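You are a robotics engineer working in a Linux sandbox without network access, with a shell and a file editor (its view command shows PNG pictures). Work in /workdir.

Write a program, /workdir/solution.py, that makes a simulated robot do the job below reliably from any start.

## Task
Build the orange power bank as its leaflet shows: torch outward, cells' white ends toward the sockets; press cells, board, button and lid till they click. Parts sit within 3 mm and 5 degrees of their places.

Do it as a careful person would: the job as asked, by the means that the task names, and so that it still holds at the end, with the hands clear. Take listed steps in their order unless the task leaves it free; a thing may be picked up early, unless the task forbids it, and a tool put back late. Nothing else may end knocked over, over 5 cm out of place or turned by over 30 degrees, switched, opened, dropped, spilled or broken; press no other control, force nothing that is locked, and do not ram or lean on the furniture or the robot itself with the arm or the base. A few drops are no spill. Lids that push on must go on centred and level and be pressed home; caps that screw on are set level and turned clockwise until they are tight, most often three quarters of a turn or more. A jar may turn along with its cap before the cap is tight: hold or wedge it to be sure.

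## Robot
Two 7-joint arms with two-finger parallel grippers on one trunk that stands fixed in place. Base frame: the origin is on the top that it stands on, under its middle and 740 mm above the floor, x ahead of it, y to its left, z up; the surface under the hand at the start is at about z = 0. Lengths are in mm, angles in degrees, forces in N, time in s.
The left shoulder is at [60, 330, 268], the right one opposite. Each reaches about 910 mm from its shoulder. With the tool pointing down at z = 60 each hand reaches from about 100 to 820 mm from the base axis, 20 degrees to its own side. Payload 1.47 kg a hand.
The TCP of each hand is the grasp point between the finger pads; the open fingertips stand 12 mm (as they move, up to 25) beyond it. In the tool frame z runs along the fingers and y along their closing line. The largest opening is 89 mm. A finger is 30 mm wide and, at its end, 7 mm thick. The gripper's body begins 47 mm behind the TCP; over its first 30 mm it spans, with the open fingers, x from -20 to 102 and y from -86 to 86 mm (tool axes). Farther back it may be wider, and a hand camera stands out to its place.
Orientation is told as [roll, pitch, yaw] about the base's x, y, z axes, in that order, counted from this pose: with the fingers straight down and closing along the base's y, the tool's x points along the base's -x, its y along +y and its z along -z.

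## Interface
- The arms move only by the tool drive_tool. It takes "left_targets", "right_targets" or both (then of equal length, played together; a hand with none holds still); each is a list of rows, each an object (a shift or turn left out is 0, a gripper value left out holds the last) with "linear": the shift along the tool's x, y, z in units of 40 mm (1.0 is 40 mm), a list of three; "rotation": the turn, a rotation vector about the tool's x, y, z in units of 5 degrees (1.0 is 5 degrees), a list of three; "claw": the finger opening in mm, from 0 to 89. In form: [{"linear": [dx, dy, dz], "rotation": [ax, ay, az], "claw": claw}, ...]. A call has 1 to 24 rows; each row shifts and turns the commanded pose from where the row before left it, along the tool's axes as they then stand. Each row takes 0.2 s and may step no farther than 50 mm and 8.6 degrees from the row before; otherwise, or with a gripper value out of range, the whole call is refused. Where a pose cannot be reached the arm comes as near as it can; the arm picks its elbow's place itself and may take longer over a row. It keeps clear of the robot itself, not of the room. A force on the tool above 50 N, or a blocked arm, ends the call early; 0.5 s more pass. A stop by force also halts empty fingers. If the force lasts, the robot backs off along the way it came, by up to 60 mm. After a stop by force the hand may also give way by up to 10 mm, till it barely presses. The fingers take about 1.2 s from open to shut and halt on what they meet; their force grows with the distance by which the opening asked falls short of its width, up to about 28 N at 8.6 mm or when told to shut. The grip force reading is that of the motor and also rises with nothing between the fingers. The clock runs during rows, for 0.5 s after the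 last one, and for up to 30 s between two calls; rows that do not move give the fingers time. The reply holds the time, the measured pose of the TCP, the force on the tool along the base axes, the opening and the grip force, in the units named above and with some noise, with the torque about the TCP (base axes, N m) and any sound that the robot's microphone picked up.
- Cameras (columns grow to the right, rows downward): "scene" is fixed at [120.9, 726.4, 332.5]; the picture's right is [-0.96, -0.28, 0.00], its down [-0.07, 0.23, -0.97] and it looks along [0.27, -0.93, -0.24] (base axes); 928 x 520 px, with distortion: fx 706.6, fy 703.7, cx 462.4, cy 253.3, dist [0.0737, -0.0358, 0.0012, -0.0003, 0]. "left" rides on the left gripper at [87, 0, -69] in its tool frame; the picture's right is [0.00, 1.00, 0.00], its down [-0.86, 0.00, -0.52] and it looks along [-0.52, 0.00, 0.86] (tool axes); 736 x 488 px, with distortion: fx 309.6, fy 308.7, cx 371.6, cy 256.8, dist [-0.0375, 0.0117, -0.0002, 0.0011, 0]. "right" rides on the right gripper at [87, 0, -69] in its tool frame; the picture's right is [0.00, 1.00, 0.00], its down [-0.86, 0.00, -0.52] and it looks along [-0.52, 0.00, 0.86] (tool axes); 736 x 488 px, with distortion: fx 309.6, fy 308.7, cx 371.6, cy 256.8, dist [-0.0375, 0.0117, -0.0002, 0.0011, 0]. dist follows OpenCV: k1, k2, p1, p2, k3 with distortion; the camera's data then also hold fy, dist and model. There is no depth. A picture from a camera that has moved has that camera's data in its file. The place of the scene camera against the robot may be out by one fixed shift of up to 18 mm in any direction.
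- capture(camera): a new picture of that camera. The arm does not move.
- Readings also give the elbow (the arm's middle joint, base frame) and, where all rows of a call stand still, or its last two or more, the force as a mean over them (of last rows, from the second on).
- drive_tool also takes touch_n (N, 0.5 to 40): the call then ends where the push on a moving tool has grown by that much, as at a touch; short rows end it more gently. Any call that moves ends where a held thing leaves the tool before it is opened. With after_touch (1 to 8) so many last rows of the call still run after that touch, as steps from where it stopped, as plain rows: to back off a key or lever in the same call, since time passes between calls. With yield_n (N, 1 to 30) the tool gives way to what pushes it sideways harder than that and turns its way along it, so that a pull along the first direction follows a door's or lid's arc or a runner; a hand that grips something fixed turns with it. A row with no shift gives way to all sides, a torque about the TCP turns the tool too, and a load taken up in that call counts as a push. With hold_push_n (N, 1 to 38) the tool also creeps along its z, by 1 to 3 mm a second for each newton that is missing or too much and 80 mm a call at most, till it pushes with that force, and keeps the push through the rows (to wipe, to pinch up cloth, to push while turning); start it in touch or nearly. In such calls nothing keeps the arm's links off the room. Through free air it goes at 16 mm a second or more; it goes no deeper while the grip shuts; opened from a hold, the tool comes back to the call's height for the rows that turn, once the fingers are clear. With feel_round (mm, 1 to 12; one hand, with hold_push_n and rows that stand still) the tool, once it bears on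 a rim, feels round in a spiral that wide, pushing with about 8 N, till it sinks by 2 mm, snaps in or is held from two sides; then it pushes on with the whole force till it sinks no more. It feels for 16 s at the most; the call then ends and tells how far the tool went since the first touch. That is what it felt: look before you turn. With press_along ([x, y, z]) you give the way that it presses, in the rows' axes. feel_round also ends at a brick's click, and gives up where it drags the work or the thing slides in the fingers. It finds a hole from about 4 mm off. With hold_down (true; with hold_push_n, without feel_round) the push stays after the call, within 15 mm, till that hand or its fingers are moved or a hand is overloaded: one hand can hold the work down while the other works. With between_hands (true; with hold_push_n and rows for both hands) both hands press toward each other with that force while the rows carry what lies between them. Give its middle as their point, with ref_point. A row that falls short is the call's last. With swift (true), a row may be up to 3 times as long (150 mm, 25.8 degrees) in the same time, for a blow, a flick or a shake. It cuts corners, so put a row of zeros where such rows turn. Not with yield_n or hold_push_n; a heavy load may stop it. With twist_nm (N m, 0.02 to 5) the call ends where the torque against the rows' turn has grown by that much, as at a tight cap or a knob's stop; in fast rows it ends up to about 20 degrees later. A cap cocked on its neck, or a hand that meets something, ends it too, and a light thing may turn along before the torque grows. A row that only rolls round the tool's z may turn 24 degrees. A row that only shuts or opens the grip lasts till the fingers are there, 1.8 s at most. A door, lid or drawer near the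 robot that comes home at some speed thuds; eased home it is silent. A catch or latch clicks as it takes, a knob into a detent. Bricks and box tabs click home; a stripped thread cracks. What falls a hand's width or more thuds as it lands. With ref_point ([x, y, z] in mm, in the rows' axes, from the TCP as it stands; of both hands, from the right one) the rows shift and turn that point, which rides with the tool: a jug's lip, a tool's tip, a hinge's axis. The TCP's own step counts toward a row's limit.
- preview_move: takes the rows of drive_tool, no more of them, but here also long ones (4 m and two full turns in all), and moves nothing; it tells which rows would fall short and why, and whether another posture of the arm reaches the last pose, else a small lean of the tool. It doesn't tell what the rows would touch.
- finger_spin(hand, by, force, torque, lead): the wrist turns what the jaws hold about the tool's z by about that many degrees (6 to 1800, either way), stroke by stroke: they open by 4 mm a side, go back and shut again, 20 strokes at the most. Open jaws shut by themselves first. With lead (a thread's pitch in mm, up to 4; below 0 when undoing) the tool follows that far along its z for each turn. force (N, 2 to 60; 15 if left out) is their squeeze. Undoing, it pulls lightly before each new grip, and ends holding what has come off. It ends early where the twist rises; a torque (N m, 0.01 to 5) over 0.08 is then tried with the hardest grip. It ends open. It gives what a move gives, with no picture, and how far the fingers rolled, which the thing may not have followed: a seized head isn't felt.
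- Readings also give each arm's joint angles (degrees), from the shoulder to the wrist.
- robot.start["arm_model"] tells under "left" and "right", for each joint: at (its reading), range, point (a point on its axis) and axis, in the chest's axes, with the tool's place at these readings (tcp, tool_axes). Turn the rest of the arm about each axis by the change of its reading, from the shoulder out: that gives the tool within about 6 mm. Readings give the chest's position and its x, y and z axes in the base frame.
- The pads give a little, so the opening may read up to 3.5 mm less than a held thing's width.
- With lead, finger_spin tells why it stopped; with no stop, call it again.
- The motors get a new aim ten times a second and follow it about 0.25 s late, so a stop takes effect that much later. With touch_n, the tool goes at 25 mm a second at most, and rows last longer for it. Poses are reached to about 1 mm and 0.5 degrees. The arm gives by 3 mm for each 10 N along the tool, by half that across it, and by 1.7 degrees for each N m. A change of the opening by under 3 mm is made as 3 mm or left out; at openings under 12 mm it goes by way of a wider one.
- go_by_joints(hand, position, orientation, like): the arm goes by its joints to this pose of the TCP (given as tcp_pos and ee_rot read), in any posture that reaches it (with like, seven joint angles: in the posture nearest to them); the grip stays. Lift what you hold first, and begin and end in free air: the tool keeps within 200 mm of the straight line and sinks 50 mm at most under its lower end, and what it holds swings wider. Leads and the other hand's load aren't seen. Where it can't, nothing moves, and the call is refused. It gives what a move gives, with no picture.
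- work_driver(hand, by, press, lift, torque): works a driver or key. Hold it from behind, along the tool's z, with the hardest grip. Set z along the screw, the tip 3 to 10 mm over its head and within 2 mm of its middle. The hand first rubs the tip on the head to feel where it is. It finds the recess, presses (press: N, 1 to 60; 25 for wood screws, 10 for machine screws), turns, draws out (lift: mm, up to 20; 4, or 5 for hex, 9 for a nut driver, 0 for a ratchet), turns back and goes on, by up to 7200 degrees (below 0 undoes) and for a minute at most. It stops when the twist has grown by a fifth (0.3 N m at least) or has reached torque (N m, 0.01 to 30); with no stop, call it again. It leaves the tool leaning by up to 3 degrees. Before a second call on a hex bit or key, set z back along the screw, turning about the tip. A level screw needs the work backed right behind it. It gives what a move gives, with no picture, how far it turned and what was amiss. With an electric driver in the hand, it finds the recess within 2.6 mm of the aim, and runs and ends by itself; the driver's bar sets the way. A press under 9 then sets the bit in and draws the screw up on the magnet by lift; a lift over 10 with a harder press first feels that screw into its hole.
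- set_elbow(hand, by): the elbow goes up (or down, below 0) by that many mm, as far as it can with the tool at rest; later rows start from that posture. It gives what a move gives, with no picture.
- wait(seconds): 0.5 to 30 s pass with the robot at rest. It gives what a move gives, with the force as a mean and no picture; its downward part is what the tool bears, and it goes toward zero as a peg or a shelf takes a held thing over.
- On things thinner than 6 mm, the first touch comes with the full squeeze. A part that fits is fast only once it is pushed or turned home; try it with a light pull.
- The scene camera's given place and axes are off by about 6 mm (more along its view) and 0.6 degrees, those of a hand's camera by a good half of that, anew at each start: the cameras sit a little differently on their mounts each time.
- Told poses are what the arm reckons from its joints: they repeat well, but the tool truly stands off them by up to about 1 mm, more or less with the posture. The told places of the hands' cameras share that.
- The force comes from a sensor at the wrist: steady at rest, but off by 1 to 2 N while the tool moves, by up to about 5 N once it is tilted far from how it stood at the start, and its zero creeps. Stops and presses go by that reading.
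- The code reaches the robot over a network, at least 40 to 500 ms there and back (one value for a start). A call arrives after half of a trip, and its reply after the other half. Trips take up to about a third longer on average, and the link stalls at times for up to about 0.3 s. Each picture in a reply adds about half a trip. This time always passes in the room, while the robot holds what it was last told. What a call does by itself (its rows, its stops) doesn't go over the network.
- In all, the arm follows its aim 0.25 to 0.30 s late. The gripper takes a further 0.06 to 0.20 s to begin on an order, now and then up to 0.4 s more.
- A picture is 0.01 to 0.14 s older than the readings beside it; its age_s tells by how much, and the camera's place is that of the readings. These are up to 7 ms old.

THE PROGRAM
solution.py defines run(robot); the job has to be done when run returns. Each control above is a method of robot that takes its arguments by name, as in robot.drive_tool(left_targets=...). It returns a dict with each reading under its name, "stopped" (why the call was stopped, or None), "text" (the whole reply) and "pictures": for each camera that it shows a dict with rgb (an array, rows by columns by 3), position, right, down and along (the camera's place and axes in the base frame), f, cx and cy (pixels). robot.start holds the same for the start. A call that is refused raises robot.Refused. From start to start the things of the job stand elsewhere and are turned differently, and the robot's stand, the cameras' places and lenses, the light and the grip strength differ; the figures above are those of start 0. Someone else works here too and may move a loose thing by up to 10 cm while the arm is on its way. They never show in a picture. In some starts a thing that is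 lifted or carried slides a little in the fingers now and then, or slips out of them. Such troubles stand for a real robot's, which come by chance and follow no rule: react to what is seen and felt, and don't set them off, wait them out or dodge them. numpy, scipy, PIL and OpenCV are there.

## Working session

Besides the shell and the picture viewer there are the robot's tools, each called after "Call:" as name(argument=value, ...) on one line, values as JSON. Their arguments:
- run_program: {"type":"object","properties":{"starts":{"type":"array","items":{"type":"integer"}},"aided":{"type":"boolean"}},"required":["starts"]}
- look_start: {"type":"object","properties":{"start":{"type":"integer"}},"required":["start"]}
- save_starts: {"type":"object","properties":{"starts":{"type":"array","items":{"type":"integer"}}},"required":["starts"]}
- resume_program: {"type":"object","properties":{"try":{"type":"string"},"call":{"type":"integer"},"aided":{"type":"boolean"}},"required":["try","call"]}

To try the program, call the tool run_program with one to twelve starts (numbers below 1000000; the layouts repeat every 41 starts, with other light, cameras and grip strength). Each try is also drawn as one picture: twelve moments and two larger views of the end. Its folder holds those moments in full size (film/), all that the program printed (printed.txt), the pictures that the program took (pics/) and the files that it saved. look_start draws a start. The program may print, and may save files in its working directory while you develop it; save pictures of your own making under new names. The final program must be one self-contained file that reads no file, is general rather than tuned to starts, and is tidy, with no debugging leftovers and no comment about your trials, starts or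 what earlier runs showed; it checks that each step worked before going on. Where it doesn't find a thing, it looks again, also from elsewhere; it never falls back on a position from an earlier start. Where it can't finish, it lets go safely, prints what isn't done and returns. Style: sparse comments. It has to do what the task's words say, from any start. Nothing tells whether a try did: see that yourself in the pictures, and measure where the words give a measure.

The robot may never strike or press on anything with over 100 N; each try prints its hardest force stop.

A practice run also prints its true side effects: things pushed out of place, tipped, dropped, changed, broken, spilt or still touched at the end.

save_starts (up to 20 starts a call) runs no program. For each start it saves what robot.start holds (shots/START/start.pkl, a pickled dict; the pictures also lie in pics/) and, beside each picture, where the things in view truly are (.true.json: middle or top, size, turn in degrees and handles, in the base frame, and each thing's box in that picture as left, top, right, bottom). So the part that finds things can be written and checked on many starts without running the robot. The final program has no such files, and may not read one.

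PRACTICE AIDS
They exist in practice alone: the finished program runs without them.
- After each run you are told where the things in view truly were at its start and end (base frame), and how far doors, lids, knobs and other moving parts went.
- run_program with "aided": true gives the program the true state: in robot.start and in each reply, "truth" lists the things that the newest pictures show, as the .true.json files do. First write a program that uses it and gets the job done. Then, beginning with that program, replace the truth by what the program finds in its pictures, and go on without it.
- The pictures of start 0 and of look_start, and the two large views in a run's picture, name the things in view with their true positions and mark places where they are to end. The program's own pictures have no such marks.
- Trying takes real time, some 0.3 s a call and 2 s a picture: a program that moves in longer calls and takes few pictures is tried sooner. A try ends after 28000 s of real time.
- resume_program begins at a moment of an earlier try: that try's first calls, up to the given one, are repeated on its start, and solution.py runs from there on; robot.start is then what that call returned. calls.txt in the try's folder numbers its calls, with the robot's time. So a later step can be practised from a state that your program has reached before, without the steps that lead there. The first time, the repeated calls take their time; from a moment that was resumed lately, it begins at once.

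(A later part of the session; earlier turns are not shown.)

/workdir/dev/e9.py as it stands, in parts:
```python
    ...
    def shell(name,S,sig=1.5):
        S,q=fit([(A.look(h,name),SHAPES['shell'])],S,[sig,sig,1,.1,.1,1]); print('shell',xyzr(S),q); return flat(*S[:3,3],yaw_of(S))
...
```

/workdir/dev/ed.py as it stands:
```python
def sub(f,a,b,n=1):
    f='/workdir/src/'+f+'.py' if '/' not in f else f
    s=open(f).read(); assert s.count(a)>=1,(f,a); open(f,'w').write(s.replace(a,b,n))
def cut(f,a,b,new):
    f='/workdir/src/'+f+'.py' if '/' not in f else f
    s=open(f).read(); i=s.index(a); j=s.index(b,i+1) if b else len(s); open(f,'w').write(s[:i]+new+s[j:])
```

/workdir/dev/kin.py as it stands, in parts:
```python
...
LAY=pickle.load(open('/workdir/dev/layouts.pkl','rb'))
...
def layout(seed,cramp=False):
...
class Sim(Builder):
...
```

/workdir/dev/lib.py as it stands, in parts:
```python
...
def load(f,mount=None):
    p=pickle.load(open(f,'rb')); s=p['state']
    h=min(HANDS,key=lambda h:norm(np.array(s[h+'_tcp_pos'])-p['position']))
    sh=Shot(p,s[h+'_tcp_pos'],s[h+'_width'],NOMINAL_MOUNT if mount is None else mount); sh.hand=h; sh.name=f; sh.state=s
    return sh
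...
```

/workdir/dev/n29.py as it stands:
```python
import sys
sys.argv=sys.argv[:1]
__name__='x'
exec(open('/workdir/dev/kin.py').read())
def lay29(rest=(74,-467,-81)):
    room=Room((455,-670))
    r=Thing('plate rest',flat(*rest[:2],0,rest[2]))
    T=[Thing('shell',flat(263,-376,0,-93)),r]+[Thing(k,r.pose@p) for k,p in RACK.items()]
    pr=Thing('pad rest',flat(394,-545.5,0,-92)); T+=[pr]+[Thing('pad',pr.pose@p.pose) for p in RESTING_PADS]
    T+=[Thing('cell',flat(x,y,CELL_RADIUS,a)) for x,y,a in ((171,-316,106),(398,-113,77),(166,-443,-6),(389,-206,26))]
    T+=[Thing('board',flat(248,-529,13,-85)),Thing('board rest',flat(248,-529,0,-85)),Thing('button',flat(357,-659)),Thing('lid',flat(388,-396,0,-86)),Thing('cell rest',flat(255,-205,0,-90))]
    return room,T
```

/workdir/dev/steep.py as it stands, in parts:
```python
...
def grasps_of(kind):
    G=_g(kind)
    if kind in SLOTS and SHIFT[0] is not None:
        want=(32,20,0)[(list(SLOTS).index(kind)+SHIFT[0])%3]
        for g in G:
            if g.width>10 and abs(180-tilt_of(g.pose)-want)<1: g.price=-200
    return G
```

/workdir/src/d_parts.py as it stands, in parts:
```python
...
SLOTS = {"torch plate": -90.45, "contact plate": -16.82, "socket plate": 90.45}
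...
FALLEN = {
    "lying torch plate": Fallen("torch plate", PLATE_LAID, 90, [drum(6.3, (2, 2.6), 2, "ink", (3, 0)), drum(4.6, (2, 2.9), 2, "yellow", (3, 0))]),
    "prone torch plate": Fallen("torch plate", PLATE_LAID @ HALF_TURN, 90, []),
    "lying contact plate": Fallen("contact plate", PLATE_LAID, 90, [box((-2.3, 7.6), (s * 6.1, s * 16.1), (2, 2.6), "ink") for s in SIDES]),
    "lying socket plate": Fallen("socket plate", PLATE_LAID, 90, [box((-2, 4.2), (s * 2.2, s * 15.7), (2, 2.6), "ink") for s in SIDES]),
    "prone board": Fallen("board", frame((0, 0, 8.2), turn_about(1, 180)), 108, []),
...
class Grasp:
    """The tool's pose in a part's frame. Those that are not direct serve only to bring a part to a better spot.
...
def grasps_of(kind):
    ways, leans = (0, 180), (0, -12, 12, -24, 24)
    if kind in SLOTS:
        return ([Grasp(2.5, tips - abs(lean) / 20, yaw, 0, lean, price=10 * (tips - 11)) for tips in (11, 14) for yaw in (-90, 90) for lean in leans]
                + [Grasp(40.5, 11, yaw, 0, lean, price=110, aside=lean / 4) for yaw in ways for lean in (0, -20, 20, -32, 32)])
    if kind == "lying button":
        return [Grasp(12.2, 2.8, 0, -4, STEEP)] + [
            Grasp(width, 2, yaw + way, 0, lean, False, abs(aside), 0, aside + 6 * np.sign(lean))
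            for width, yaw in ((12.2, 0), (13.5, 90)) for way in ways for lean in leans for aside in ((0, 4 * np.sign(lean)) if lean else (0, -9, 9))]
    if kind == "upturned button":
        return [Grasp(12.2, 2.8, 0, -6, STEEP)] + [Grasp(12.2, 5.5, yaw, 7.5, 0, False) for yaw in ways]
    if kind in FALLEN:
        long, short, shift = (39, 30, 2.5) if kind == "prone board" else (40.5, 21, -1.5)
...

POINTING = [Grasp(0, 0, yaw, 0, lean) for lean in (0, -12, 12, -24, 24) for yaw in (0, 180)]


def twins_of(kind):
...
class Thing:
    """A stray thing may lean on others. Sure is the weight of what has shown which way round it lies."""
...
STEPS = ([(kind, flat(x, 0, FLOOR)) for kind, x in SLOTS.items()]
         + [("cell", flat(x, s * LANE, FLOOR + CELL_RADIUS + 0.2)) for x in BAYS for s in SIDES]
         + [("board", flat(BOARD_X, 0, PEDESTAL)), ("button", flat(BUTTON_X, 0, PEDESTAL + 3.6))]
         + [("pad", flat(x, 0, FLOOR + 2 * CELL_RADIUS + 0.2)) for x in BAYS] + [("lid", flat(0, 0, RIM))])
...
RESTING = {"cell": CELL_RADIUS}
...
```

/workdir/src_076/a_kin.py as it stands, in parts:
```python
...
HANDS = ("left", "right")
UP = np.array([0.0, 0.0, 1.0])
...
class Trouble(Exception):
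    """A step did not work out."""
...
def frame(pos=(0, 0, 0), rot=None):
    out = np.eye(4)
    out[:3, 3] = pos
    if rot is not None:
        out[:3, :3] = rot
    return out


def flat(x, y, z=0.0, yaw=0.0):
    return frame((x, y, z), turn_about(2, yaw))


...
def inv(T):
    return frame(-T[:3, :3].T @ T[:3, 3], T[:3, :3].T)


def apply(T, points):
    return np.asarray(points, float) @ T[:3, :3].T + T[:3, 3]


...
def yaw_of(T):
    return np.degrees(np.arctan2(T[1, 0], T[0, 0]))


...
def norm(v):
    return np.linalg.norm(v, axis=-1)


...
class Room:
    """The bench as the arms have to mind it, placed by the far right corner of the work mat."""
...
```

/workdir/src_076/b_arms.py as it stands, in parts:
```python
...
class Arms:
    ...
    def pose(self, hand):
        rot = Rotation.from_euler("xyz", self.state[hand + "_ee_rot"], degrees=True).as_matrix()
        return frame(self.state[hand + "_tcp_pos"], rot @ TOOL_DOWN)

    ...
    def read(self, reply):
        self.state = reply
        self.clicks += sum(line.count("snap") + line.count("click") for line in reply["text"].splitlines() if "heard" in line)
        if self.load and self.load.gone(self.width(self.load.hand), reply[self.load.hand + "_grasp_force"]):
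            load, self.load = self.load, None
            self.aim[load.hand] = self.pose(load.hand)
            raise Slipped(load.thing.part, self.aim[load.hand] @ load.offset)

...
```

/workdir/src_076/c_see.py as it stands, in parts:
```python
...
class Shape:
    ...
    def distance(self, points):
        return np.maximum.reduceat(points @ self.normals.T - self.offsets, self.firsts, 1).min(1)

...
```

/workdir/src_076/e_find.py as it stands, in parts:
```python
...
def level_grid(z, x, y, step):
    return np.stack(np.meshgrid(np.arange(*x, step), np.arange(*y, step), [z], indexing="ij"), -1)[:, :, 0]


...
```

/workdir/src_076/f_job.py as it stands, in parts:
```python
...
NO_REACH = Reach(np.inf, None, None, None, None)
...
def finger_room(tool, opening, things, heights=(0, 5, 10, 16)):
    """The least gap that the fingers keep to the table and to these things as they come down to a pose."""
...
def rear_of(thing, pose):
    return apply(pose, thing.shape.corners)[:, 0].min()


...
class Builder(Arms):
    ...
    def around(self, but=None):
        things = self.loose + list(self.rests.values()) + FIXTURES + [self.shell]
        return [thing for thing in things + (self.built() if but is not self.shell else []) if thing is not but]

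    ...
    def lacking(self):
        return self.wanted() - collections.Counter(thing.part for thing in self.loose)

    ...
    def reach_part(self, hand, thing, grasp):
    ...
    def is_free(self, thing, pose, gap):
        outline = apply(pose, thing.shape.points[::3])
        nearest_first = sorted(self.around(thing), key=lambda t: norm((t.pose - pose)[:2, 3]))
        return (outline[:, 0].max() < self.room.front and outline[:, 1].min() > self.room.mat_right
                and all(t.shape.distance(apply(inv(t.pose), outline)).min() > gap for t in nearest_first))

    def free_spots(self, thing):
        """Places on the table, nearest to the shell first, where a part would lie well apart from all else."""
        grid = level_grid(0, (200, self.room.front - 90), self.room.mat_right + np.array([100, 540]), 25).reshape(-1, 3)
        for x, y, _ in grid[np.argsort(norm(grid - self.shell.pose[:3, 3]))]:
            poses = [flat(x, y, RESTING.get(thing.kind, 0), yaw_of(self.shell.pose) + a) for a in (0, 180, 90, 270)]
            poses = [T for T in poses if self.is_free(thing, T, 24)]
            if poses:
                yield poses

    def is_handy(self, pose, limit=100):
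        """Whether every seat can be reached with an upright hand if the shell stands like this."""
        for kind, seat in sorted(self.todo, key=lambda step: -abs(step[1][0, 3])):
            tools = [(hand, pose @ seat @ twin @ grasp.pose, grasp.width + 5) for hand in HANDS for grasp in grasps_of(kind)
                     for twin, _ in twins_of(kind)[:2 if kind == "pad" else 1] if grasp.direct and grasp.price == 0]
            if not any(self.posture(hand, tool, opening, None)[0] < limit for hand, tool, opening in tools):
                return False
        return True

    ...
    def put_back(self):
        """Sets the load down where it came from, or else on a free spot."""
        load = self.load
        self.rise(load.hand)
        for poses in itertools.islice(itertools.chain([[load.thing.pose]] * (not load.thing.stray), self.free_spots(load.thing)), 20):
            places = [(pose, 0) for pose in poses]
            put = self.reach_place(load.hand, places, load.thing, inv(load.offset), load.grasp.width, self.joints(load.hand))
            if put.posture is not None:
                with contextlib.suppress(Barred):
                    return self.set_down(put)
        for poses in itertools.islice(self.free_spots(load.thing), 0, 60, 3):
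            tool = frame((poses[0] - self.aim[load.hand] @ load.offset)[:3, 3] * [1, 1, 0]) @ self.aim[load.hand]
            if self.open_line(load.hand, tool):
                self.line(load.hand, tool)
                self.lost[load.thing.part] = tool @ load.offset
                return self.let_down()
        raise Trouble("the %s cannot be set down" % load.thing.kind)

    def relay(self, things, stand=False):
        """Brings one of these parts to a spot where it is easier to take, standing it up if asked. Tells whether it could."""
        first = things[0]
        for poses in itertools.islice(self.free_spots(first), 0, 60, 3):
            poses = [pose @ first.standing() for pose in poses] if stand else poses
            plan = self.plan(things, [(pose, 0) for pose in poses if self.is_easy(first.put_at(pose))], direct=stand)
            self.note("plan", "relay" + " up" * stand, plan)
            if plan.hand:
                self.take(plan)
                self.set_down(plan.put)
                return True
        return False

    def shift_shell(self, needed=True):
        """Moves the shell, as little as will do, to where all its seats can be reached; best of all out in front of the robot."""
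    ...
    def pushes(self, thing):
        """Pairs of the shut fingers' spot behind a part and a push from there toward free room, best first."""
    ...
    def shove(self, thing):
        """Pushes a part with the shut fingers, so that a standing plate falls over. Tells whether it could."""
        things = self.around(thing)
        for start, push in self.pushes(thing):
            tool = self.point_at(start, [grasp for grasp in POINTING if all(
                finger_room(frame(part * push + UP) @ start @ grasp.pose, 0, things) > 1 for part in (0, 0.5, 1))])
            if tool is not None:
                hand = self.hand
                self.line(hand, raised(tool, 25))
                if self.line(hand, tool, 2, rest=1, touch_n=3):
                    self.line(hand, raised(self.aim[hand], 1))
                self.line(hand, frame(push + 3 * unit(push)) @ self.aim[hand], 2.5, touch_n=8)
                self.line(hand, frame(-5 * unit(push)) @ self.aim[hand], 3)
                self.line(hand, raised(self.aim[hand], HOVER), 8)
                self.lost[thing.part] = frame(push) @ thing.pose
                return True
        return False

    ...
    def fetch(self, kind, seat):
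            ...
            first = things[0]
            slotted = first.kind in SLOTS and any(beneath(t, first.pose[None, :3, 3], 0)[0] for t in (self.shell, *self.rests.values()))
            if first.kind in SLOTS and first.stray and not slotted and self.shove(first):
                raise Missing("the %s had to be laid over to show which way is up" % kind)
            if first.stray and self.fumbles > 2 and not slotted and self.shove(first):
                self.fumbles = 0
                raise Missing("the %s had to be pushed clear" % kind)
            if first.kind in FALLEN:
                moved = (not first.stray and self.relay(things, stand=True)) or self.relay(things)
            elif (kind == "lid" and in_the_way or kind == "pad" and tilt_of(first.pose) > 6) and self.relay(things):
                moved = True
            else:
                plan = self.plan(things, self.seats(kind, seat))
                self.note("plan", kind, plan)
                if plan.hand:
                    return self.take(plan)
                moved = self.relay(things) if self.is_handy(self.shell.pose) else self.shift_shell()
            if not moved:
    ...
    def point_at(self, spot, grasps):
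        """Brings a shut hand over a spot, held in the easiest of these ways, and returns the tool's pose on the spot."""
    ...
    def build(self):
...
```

```bash
cd /workdir && python3 - <<'E'
exec(open('/workdir/dev/ed.py').read())
sub('d_parts','''[Grasp(40.5, 11, yaw, 0, lean, price=110, aside=lean / 4) for yaw in ways for lean in (0, -20, 20, -32, 32)]''','''[Grasp(40.5, 8, yaw, 0, lean, False, 40, 0, lean / 4) for yaw in ways for lean in (0, -20, 20, -32, 32)]''')
sub('d_parts','''POINTING = [Grasp(0, 0, yaw, 0, lean) for lean in (0, -12, 12, -24, 24) for yaw in (0, 180)]
''','''POINTING = [Grasp(0, 0, yaw, 0, lean) for lean in (0, -12, 12, -24, 24) for yaw in (0, 180)]
CORNERING = [Grasp(0, 0, yaw, 0, lean, aside=10 * np.sign(lean)) for lean in (-12, 12, -24, 24) for yaw in (0, 180)]
''')
cut('f_job','    def free_spots(self, thing):','    def is_handy(self','''    def free_spots(self, thing):
        """Places on the table where a part would lie apart from all else: roomy ones first, and of those the nearest to the shell."""
        given = []
        for gap, edge in ((24, 90), (14, 40)):
            grid = level_grid(0, (110 + edge, self.room.front - edge), self.room.mat_right + np.array([10 + edge, 640 - edge]), 15).reshape(-1, 3)
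            for spot in grid[np.argsort(norm(grid - self.shell.pose[:3, 3]))]:
                poses = [flat(*spot[:2], RESTING.get(thing.kind, 0), yaw_of(self.shell.pose) + a) for a in (0, 180, 90, 270)]
                poses = [T for T in poses if all(norm(spot - known) > 40 for known in given) and self.is_free(thing, T, gap)]
                if poses:
                    given.append(spot)
                    yield poses

''')
sub('f_job','''        for poses in itertools.islice(self.free_spots(load.thing), 0, 60, 3):
''','''        for poses in self.free_spots(load.thing):
''')
sub('f_job','''        first = things[0]
        for poses in itertools.islice(self.free_spots(first), 0, 60, 3):
''','''        first = things[0]
        picks = itertools.product(HANDS, things, [grasp for grasp in grasps_of(first.kind) if grasp.direct or not stand])
        if all(self.reach_part(*pick) is NO_REACH for pick in picks):
            return False
        for poses in itertools.islice(self.free_spots(first), 30):
''')
sub('f_job','''        things = self.around(thing)
        for start, push in self.pushes(thing):
            tool = self.point_at(start, [grasp for grasp in POINTING if all(
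                finger_room(frame(part * push + UP) @ start @ grasp.pose, 0, things) > 1 for part in (0, 0.5, 1))])
''','''        def fits(tool, push):
            """Whether the fingers come down behind the part, catch it on their way and meet nothing else."""
            way = [frame(part * push + UP) @ tool for part in (0, 0.5, 1)]
            return (all(finger_room(T, 0, self.around(thing)) > 1 for T in way) and finger_room(way[0], 0, [thing]) > 1
                    and min(finger_room(T, 0, [thing], (0,)) for T in way) < 0)

        for start, push in self.pushes(thing):
            tool = self.point_at(start, [grasp for grasp in POINTING + CORNERING if fits(start @ grasp.pose, push)])
''')
sub('f_job','''                moved = (not first.stray and self.relay(things, stand=True)) or self.relay(things)
''','''                moved = self.relay(things, stand=not first.stray) or self.relay(things, stand=first.stray)
''')
E
cat dev/lib.py | head -30; cat dev/t_shove.py; python3 - <<'E'
import pickle
m=pickle.load(open('/workdir/runs/080_start29/meta.pkl','rb')); print(sorted(m)[:60])
E
```

```text
import pickle,glob,json,sys,time
for f in ('a_kin','c_see','d_parts'): exec(open(f'/workdir/src/{f}.py').read())
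np.set_printoptions(precision=2,suppress=True,linewidth=200)
def load(f,mount=None):
    p=pickle.load(open(f,'rb')); s=p['state']
    h=min(HANDS,key=lambda h:norm(np.array(s[h+'_tcp_pos'])-p['position']))
    sh=Shot(p,s[h+'_tcp_pos'],s[h+'_width'],NOMINAL_MOUNT if mount is None else mount); sh.hand=h; sh.name=f; sh.state=s
    return sh
def ortho(shot,T,x,y,z,res):
    a,b=np.meshgrid(np.arange(x[0],x[1],res)+res/2,np.arange(y[1],y[0],-res)-res/2)
    uv=shot.pixels(apply(T,np.stack([a,b,a*0+z],-1))).astype('f4')
    return np.clip(cv2.remap(shot.rgb,uv,None,cv2.INTER_CUBIC),0,255).astype('u1')
def save(f,im): cv2.imwrite(f,np.ascontiguousarray(im[...,::-1]))
def grid(im,x,y,res,step=10):
    im=np.ascontiguousarray(im)
    for v in np.arange(np.ceil(x[0]/step)*step,x[1],step):
        c=int((v-x[0])/res); cv2.line(im,(c,0),(c,8),(255,255,0)); cv2.putText(im,'%d'%v,(c-8,22),0,.4,(255,255,0))
        for w in np.arange(np.ceil(y[0]/step)*step,y[1],step): cv2.circle(im,(c,int((y[1]-w)/res)),1,(255,255,0),-1)
    for w in np.arange(np.ceil(y[0]/step)*step,y[1],step):
        r=int((y[1]-w)/res); cv2.line(im,(0,r),(8,r),(255,255,0)); cv2.putText(im,'%d'%w,(10,r+4),0,.4,(255,255,0))
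    return im
def overlay(shot,items,sc=3,crop=None,gam=1.0):
    pts=[]
    for shape,pose in items:
        i,uv,n,rim=visible_edges(shot,shape,pose); pts.append(uv)
    al=np.vstack(pts)
    if crop is None: crop=np.r_[np.maximum(al.min(0)-15,0),np.minimum(al.max(0)+15,shot.size)].astype(int)
    x0,y0,x1,y1=crop
    im=cv2.resize((255*(shot.rgb[y0:y1,x0:x1]/255)**gam).astype('u1'),None,fx=sc,fy=sc,interpolation=cv2.INTER_CUBIC)
    for k,uv in enumerate(pts):
__name__='x'
exec(open('/workdir/dev/kin.py').read())
for seed,kind,p in ((1,'lying button',(141,-248,0,130)),(1,'lying button',(135,-290,0,70)),(1,'lying contact plate',(150,-330,0,70)),(3,'pad',(490,-390,0,40)),(3,'cell',(495,-100,9.25,90)),(3,'cell',(300,-440,9.25,0)),(3,'cell',(85,-20,9.25,90))):
    room,things=layout(seed); B=Sim(room,things); th=Thing(kind,flat(*p),True); B.loose=[th]; B.rests={}; B.shell.pose=flat(330,50)
    t=time.process_time(); n=len(B.pushes(th)); pick=min(B.reach_part(h,th,g).cost for g in grasps_of(kind) for h in HANDS); ok=B.shove(th); print(kind,p,'pick',round(pick,0),n,ok,ok and (B.lost[th.part]-th.pose)[:2,3],B.hand,round(time.process_time()-t))
[2, 4, 11, 14, 17, 20, 26, 29, 32, 35, 39, 42, 45, 60, 64, 67, 77, 80, 84, 91, 105, 109, 112, 116, 120, 124, 131, 135, 139, 143, 157, 161, 165, 171, 175, 179, 183, 196, 199, 202, 205, 209, 213, 227, 231, 235, 241, 245, 249, 253, 266, 269, 272, 275, 279, 283, 287, 298, 301, 304]
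```

```bash
cd /workdir && cat > /tmp/t.py <<'E'
exec(open('/workdir/dev/n29.py').read())
for p in ((267,-269.3,0,86),(321,-273,0,86),(324,-274,0,86),(318,-421,0,40)):
  for kind in ('lying torch plate',):
    room,T=lay29(); T=[t for t in T if t.kind!='torch plate']+[Thing(kind,flat(*p),True)]
    B=Sim(room,T); t=time.process_time()
    print(p,'spots',len(list(B.free_spots(T[-1]))),'cpu %.1f'%(time.process_time()-t))
    sh=B.shove
    def fake(thing):
        done=sh(thing)
        if done: thing.pose=B.lost[thing.part]; B.events.append('shove %s'%thing.pose[:2,3].round())
        return done
    B.shove=fake
    adv=B.advance
    def advance(tr):
        if B.fitted: B.settled=True
        else: adv(tr)
    B.advance=advance
    try: B.build()
    except Trouble as e: print('FAIL',e)
    print('   ',B.events,'cpu %.1f'%(time.process_time()-t),flush=True)
room,T=lay29(); B=Sim(room,T); B.build(); print(B.events)
E
python3 /tmp/t.py & python3 dev/t_shove.py; wait
```

```text
(267, -269.3, 0, 86) spots 35 cpu 1.1
    ['0:relay', '0:relay up'] cpu 9.2
lying button (141, -248, 0, 130) pick 35.0 26 True [ 4.8 54.8] left 1
lying button (135, -290, 0, 70) pick 126.0 30 True [ 16.1 -34.4] left 0
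lying contact plate (150, -330, 0, 70) pick 84.0 24 True [18.8 51.7] right 1
pad (490, -390, 0, 40) pick inf 0 False False left 0
cell (495, -100, 9.25, 90) pick inf 2 False False left 6
cell (300, -440, 9.25, 0) pick 33.0 8 True [ 0. 59.] right 5
cell (85, -20, 9.25, 90) pick 55.0 30 True [38.9 38.9] left 2
(321, -273, 0, 86) spots 35 cpu 0.7
    ['0:relay', '0:relay up'] cpu 10.5
(324, -274, 0, 86) spots 35 cpu 1.0
    ['0:relay', '0:relay up'] cpu 12.8
(318, -421, 0, 40) spots 35 cpu 1.1
    ['0:relay', '0:relay up'] cpu 12.1
['0:relay', 'TOUR 0:torc L867 x68 z242']
```

```bash
cd /workdir && cat > dev/drop.py <<'E'
"""Kinematic test: a part has fallen somewhere on a real layout."""
import sys
ARGS=sys.argv[1:]
exec(open('/workdir/dev/n29.py').read())
def real(i):
    if i>=len(LAY): return lay29()
    c,L=LAY[sorted(LAY)[i]]; return Room(c),[Thing(k,p) for k,p in L if k not in('mast','arm base')]
def trial(seed,verbose=False):
    r=np.random.default_rng(seed); li=int(r.integers(0,len(LAY)+3)); room,T=real(li); B=Sim(room,T); B.verbose=verbose; t0=time.process_time()
    if B.lacking(): return
    if not B.is_handy(B.shell.pose) or rear_of(B.shell,B.shell.pose)<70: B.shift_shell(needed=not B.is_handy(B.shell.pose))
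    B.events=[]
    k=int(r.choice([0,1,2,3,4,5,6,7,7,8,8,9,10,11]))
    for kind,seat in STEPS[:k]:
        B.loose.remove([t for t in B.loose if t.kind==kind][0]); B.fitted.append(Thing(*B.todo.pop(0)))
    part=STEPS[k][0]; old=[t for t in B.loose if t.kind==part][0]; B.loose.remove(old)
    kinds=[f for f in FALLEN if FALLEN[f].part==part]+[part]*(part not in SLOTS); kind=kinds[r.integers(len(kinds))]
    seat=B.shell.pose@STEPS[k][1]
    for _ in range(3000):
        u=np.clip(r.uniform(-.2,1.3),0,1); p=(1-u)*old.pose[:2,3]+u*seat[:2,3]+r.normal(0,45 if part in('cell','button') else 25,2)
        th=Thing(kind,flat(*p,RESTING.get(kind,0),r.uniform(0,360)),True); P=apply(th.pose,th.shape.points)
        if P[:,0].max()<room.front+12 and P[:,0].min()>20 and P[:,1].min()>room.wall+5 and all(o.shape.distance(apply(inv(o.pose),P)).min()>0.3 for o in B.around()): break
    else: return
    near=sorted((round(float(o.shape.distance(apply(inv(o.pose),P)).min())),o.kind) for o in B.around())[:2]
    B.loose.append(th); B.lost[part]=th.pose; p0=th.pose; B.stale=False; B.order_lanes=lambda:None
    sh=B.shove
    def fake(thing):
        done=sh(thing)
        if done: thing.pose=B.lost[thing.part]; B.events.append('shove')
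        return done
    B.shove=fake; adv=B.advance
    def advance(tr):
        if len(B.fitted)>k: B.settled=True
        elif time.process_time()-t0>100: raise Trouble('slow')
        else: adv(tr)
    B.advance=advance
    try: B.build(); res='ok'
    except Trouble as e: res='FAIL %s'%e
    except Exception: res='CRASH '+traceback.format_exc()[-600:]
    ev=collections.Counter(e for e in B.events if 'TOUR' not in e)
    print(seed,res,'| lay',li,'front %d'%room.front,kind,p0[:2,3].round(),round(yaw_of(p0)),near,'cpu %d |'%(time.process_time()-t0),', '.join(k+(' x%d'%n if n>1 else '') for k,n in ev.items()),flush=True)
    return B
if ARGS:
    for seed in eval(ARGS[0]): trial(seed,len(ARGS)>1)
E
(timeout 570 python3 dev/drop.py "range(0,200)" > /tmp/p.txt 2>&1 &  timeout 570 python3 dev/drop.py "range(200,400)" > /tmp/q.txt 2>&1; wait); cat /tmp/p.txt /tmp/q.txt | wc -l;  cat /tmp/p.txt /tmp/q.txt | awk '$2!="ok" || /shove|shell to|x[0-9]/' | cut -c1-260
```

```text
78
8 FAIL slow | lay 16 front 503 cell [ 320. -251.] 39 [(5, 'shell'), (8, 'torch plate')] cpu 110 | 4:relay x4, 4:the cell cannot be brought to its 
21 ok | lay 6 front 503 upturned button [ 256. -193.] -7 [(58, 'board rest'), (59, 'shell')] cpu 7 | 8:relay, 8:relay up x2
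22 ok | lay 17 front 503 cell [ 381. -326.] 19 [(26, 'shell'), (28, 'cell')] cpu 34 | 5:relay x3, 5:the cell cannot be brought to its 
23 ok | lay 0 front 503 upturned button [ 237. -249.] -53 [(9, 'plate rest'), (34, 'board rest')] cpu 9 | 8:relay, 8:relay up x2
35 ok | lay 2 front 506 cell [202. -58.] 35 [(10, 'shell'), (13, 'pad')] cpu 90 | 4:relay x4, 4:the cell cannot be brought to its 
37 ok | lay 3 front 455 upturned button [ 242. -604.] 162 [(12, 'plate rest'), (37, 'board rest')] cpu 14 | 8:relay, 8:relay up x2
209 ok | lay 16 front 503 cell [ 294. -297.] 50 [(22, 'shell'), (24, 'cell')] cpu 98 | 3:relay x2, 3:the cell cannot be brought to its 
210 ok | lay 6 front 503 upturned button [ 320. -293.] -156 [(30, 'board rest'), (31, 'plate rest')] cpu 8 | 8:relay, 8:relay up x2
213 ok | lay 4 front 503 upturned button [ 233. -201.] -59 [(8, 'plate rest'), (67, 'shell')] cpu 10 | 8:relay, 8:relay up x2
228 ok | lay 15 front 503 upturned button [ 135. -283.] 9 [(18, 'arm base'), (65, 'shell')] cpu 11 | 8:relay, 8:relay up x2
231 FAIL slow | lay 4 front 503 prone board [ 321. -238.] 68 [(3, 'shell'), (6, 'socket plate')] cpu 142 | 7:relay x14, 7:the board cannot be brought to its x2
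233 FAIL slow | lay 2 front 506 lying contact plate [  76. -142.] -161 [(28, 'shell'), (32, 'cell')] cpu 106 | 1:relay x34, 1:relay up, 1:the contact plate cannot be brough x5
```

```bash
cd /workdir; grep -n "def free_spots" -A14 src/f_job.py | head -20; grep -n "def relay" -A18 src/f_job.py; (timeout 200 python3 dev/drop.py "[22,8]" v > /tmp/p.txt 2>&1 &  timeout 200 python3 dev/drop.py "[233]" v > /tmp/q.txt 2>&1; wait); cut -c1-150 /tmp/p.txt | uniq -c | head -50; cut -c1-150 /tmp/q.txt | uniq -c | head -30
```

```text
316:    def free_spots(self, thing):
317-        """Places on the table where a part would lie apart from all else: roomy ones first, and of those the nearest to the shell."""
318-        given = []
319-        for gap, edge in ((24, 90), (14, 40)):
320-            grid = level_grid(0, (110 + edge, self.room.front - edge), self.room.mat_right + np.array([10 + edge, 640 - edge]), 15).reshape(-1, 3)
321-            for spot in grid[np.argsort(norm(grid - self.shell.pose[:3, 3]))]:
322-                poses = [flat(*spot[:2], RESTING.get(thing.kind, 0), yaw_of(self.shell.pose) + a) for a in (0, 180, 90, 270)]
323-                poses = [T for T in poses if all(norm(spot - known) > 40 for known in given) and self.is_free(thing, T, gap)]
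324-                if poses:
325-                    given.append(spot)
326-                    yield poses
327-
328-    def is_handy(self, pose, limit=100):
329-        """Whether every seat can be reached with an upright hand if the shell stands like this."""
330-        for kind, seat in sorted(self.todo, key=lambda step: -abs(step[1][0, 3])):
504:    def relay(self, things, stand=False):
505-        """Brings one of these parts to a spot where it is easier to take, standing it up if asked. Tells whether it could."""
506-        first = things[0]
507-        picks = itertools.product(HANDS, things, [grasp for grasp in grasps_of(first.kind) if grasp.direct or not stand])
508-        if all(self.reach_part(*pick) is NO_REACH for pick in picks):
509-            return False
510-        for poses in itertools.islice(self.free_spots(first), 30):
511-            poses = [pose @ first.standing() for pose in poses] if stand else poses
512-            plan = self.plan(things, [(pose, 0) for pose in poses if self.is_easy(first.put_at(pose))], direct=stand)
513-            self.note("plan", "relay" + " up" * stand, plan)
514-            if plan.hand:
515-                self.take(plan)
516-                self.set_down(plan.put)
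517-                return True
518-        return False
519-
520-    def shift_shell(self, needed=True):
521-        """Moves the shell, as little as will do, to where all its seats can be reached; best of all out in front of the robot."""
522-        options = []
      1 plan cell
      1 plan relay right 51 [-13.8 -22.9   0.  164.8  -3.3  47.8 -12. ] [-45.4  -1.   19.8 146.6  14.6  39.7  52. ]
      1 plan cell
      1 plan relay right 50 [-15.2 -34.7  -0.9 173.5  -0.8  41.1 -16. ] [ -5.9 -28.8   2.7 172.6   2.2  36.1 -96. ]
      1 plan cell
      1 plan relay right 41 [-17.7  -6.6   7.6 151.1   1.5  35.4 -12. ] [  6.9 -21.9   5.1 169.4   3.5  32.6   8. ]
      1 plan cell
      1 again the cell cannot be brought to its place
      1 22 ok | lay 17 front 503 cell [ 381. -326.] 19 [(26, 'shell'), (28, 'cell')] cpu 50 | 5:relay x3, 5:the cell cannot be brought to its 
      1 plan cell
      1 plan relay right 52 [-11.1 -18.1   0.4 163.1 -16.9  36.2 -76. ] [  0.2 -22.1  -3.3 166.1   0.3  45.8   8. ]
      1 plan cell
      1 plan relay right 19 [-17.7 -19.4   1.5 163.    0.8  36.3 -96. ] [ -6.8  -5.8   2.2 152.9   0.4  32.9 -84. ]
      1 plan cell
      1 plan relay left 47 [ 62.3  55.2   2.9  57.7  -2.6  67.2 -36. ] [ 73.9  54.9   3.1  61.3  -2.8  63.9 -24. ]
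      1 plan cell
      1 plan relay right 134 [  78.4  -18.2  -86.2  144.7  -19.9   55.9 -160. ] [  38.8  -21.5  -82.5  151.3    0.3   44.7 -120. ]
      1 plan cell
      1 again the cell cannot be brought to its place
      1 8 ok | lay 16 front 503 cell [ 320. -251.] 39 [(5, 'shell'), (8, 'torch plate')] cpu 99 | 4:relay x4, 4:the cell cannot be brought to its 
      1 plan relay left 57 [ 36.2  24.2  52.9 126.1 -29.   42.5 -52. ] [ 63.8  15.6   9.2 126.4  -4.   38.3  80. ]
      1 plan relay up left 289 [   7.1   57.9   55.   100.4    4.5   71.  -120. ] [ 13.2  38.1  50.4 112.2   1.4  56.5  64. ]
      1 plan contact plate
      1 plan relay left 40 [ 70.5  14.3   2.6 126.2  -1.   39.5 -12. ] [ 72.4  16.5   1.1 122.9  -0.5  40.6 -12. ]
      1 plan contact plate
      1 plan relay left 30 [ 72.4  16.5   1.1 122.9  -0.5  40.6 -12. ] [ 72.4  16.5   1.1 122.9  -0.5  40.6 -12. ]
      1 plan contact plate
      1 plan relay left 30 [ 72.4  16.5   1.1 122.9  -0.5  40.6 -12. ] [ 72.4  16.5   1.1 122.9  -0.5  40.6 -12. ]
      1 plan contact plate
      1 plan relay left 30 [ 72.4  16.5   1.1 122.9  -0.5  40.6 -12. ] [ 72.4  16.5   1.1 122.9  -0.5  40.6 -12. ]
      1 plan contact plate
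      1 plan relay left 30 [ 72.4  16.5   1.1 122.9  -0.5  40.6 -12. ] [ 72.4  16.5   1.1 122.9  -0.5  40.6 -12. ]
      1 again the contact plate cannot be brought to its place
      1 plan contact plate
      1 plan relay left 41 [ 72.4  16.5   1.1 122.9  -0.5  40.6 -12. ] [ 72.4  16.5   1.1 122.9  -0.5  40.6 -12. ]
      1 plan contact plate
      1 plan relay left 30 [ 72.4  16.5   1.1 122.9  -0.5  40.6 -12. ] [ 72.4  16.5   1.1 122.9  -0.5  40.6 -12. ]
      1 plan contact plate
      1 plan relay left 30 [ 72.4  16.5   1.1 122.9  -0.5  40.6 -12. ] [ 72.4  16.5   1.1 122.9  -0.5  40.6 -12. ]
      1 plan contact plate
      1 plan relay left 30 [ 72.4  16.5   1.1 122.9  -0.5  40.6 -12. ] [ 72.4  16.5   1.1 122.9  -0.5  40.6 -12. ]
      1 plan contact plate
      1 plan relay left 30 [ 72.4  16.5   1.1 122.9  -0.5  40.6 -12. ] [ 72.4  16.5   1.1 122.9  -0.5  40.6 -12. ]
      1 plan contact plate
      1 plan relay left 30 [ 72.4  16.5   1.1 122.9  -0.5  40.6 -12. ] [ 72.4  16.5   1.1 122.9  -0.5  40.6 -12. ]
      1 plan contact plate
      1 plan relay left 30 [ 72.4  16.5   1.1 122.9  -0.5  40.6 -12. ] [ 72.4  16.5   1.1 122.9  -0.5  40.6 -12. ]
      1 again the contact plate cannot be brought to its place
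      1 plan contact plate
      1 plan relay left 41 [ 72.4  16.5   1.1 122.9  -0.5  40.6 -12. ] [ 72.4  16.5   1.1 122.9  -0.5  40.6 -12. ]
```

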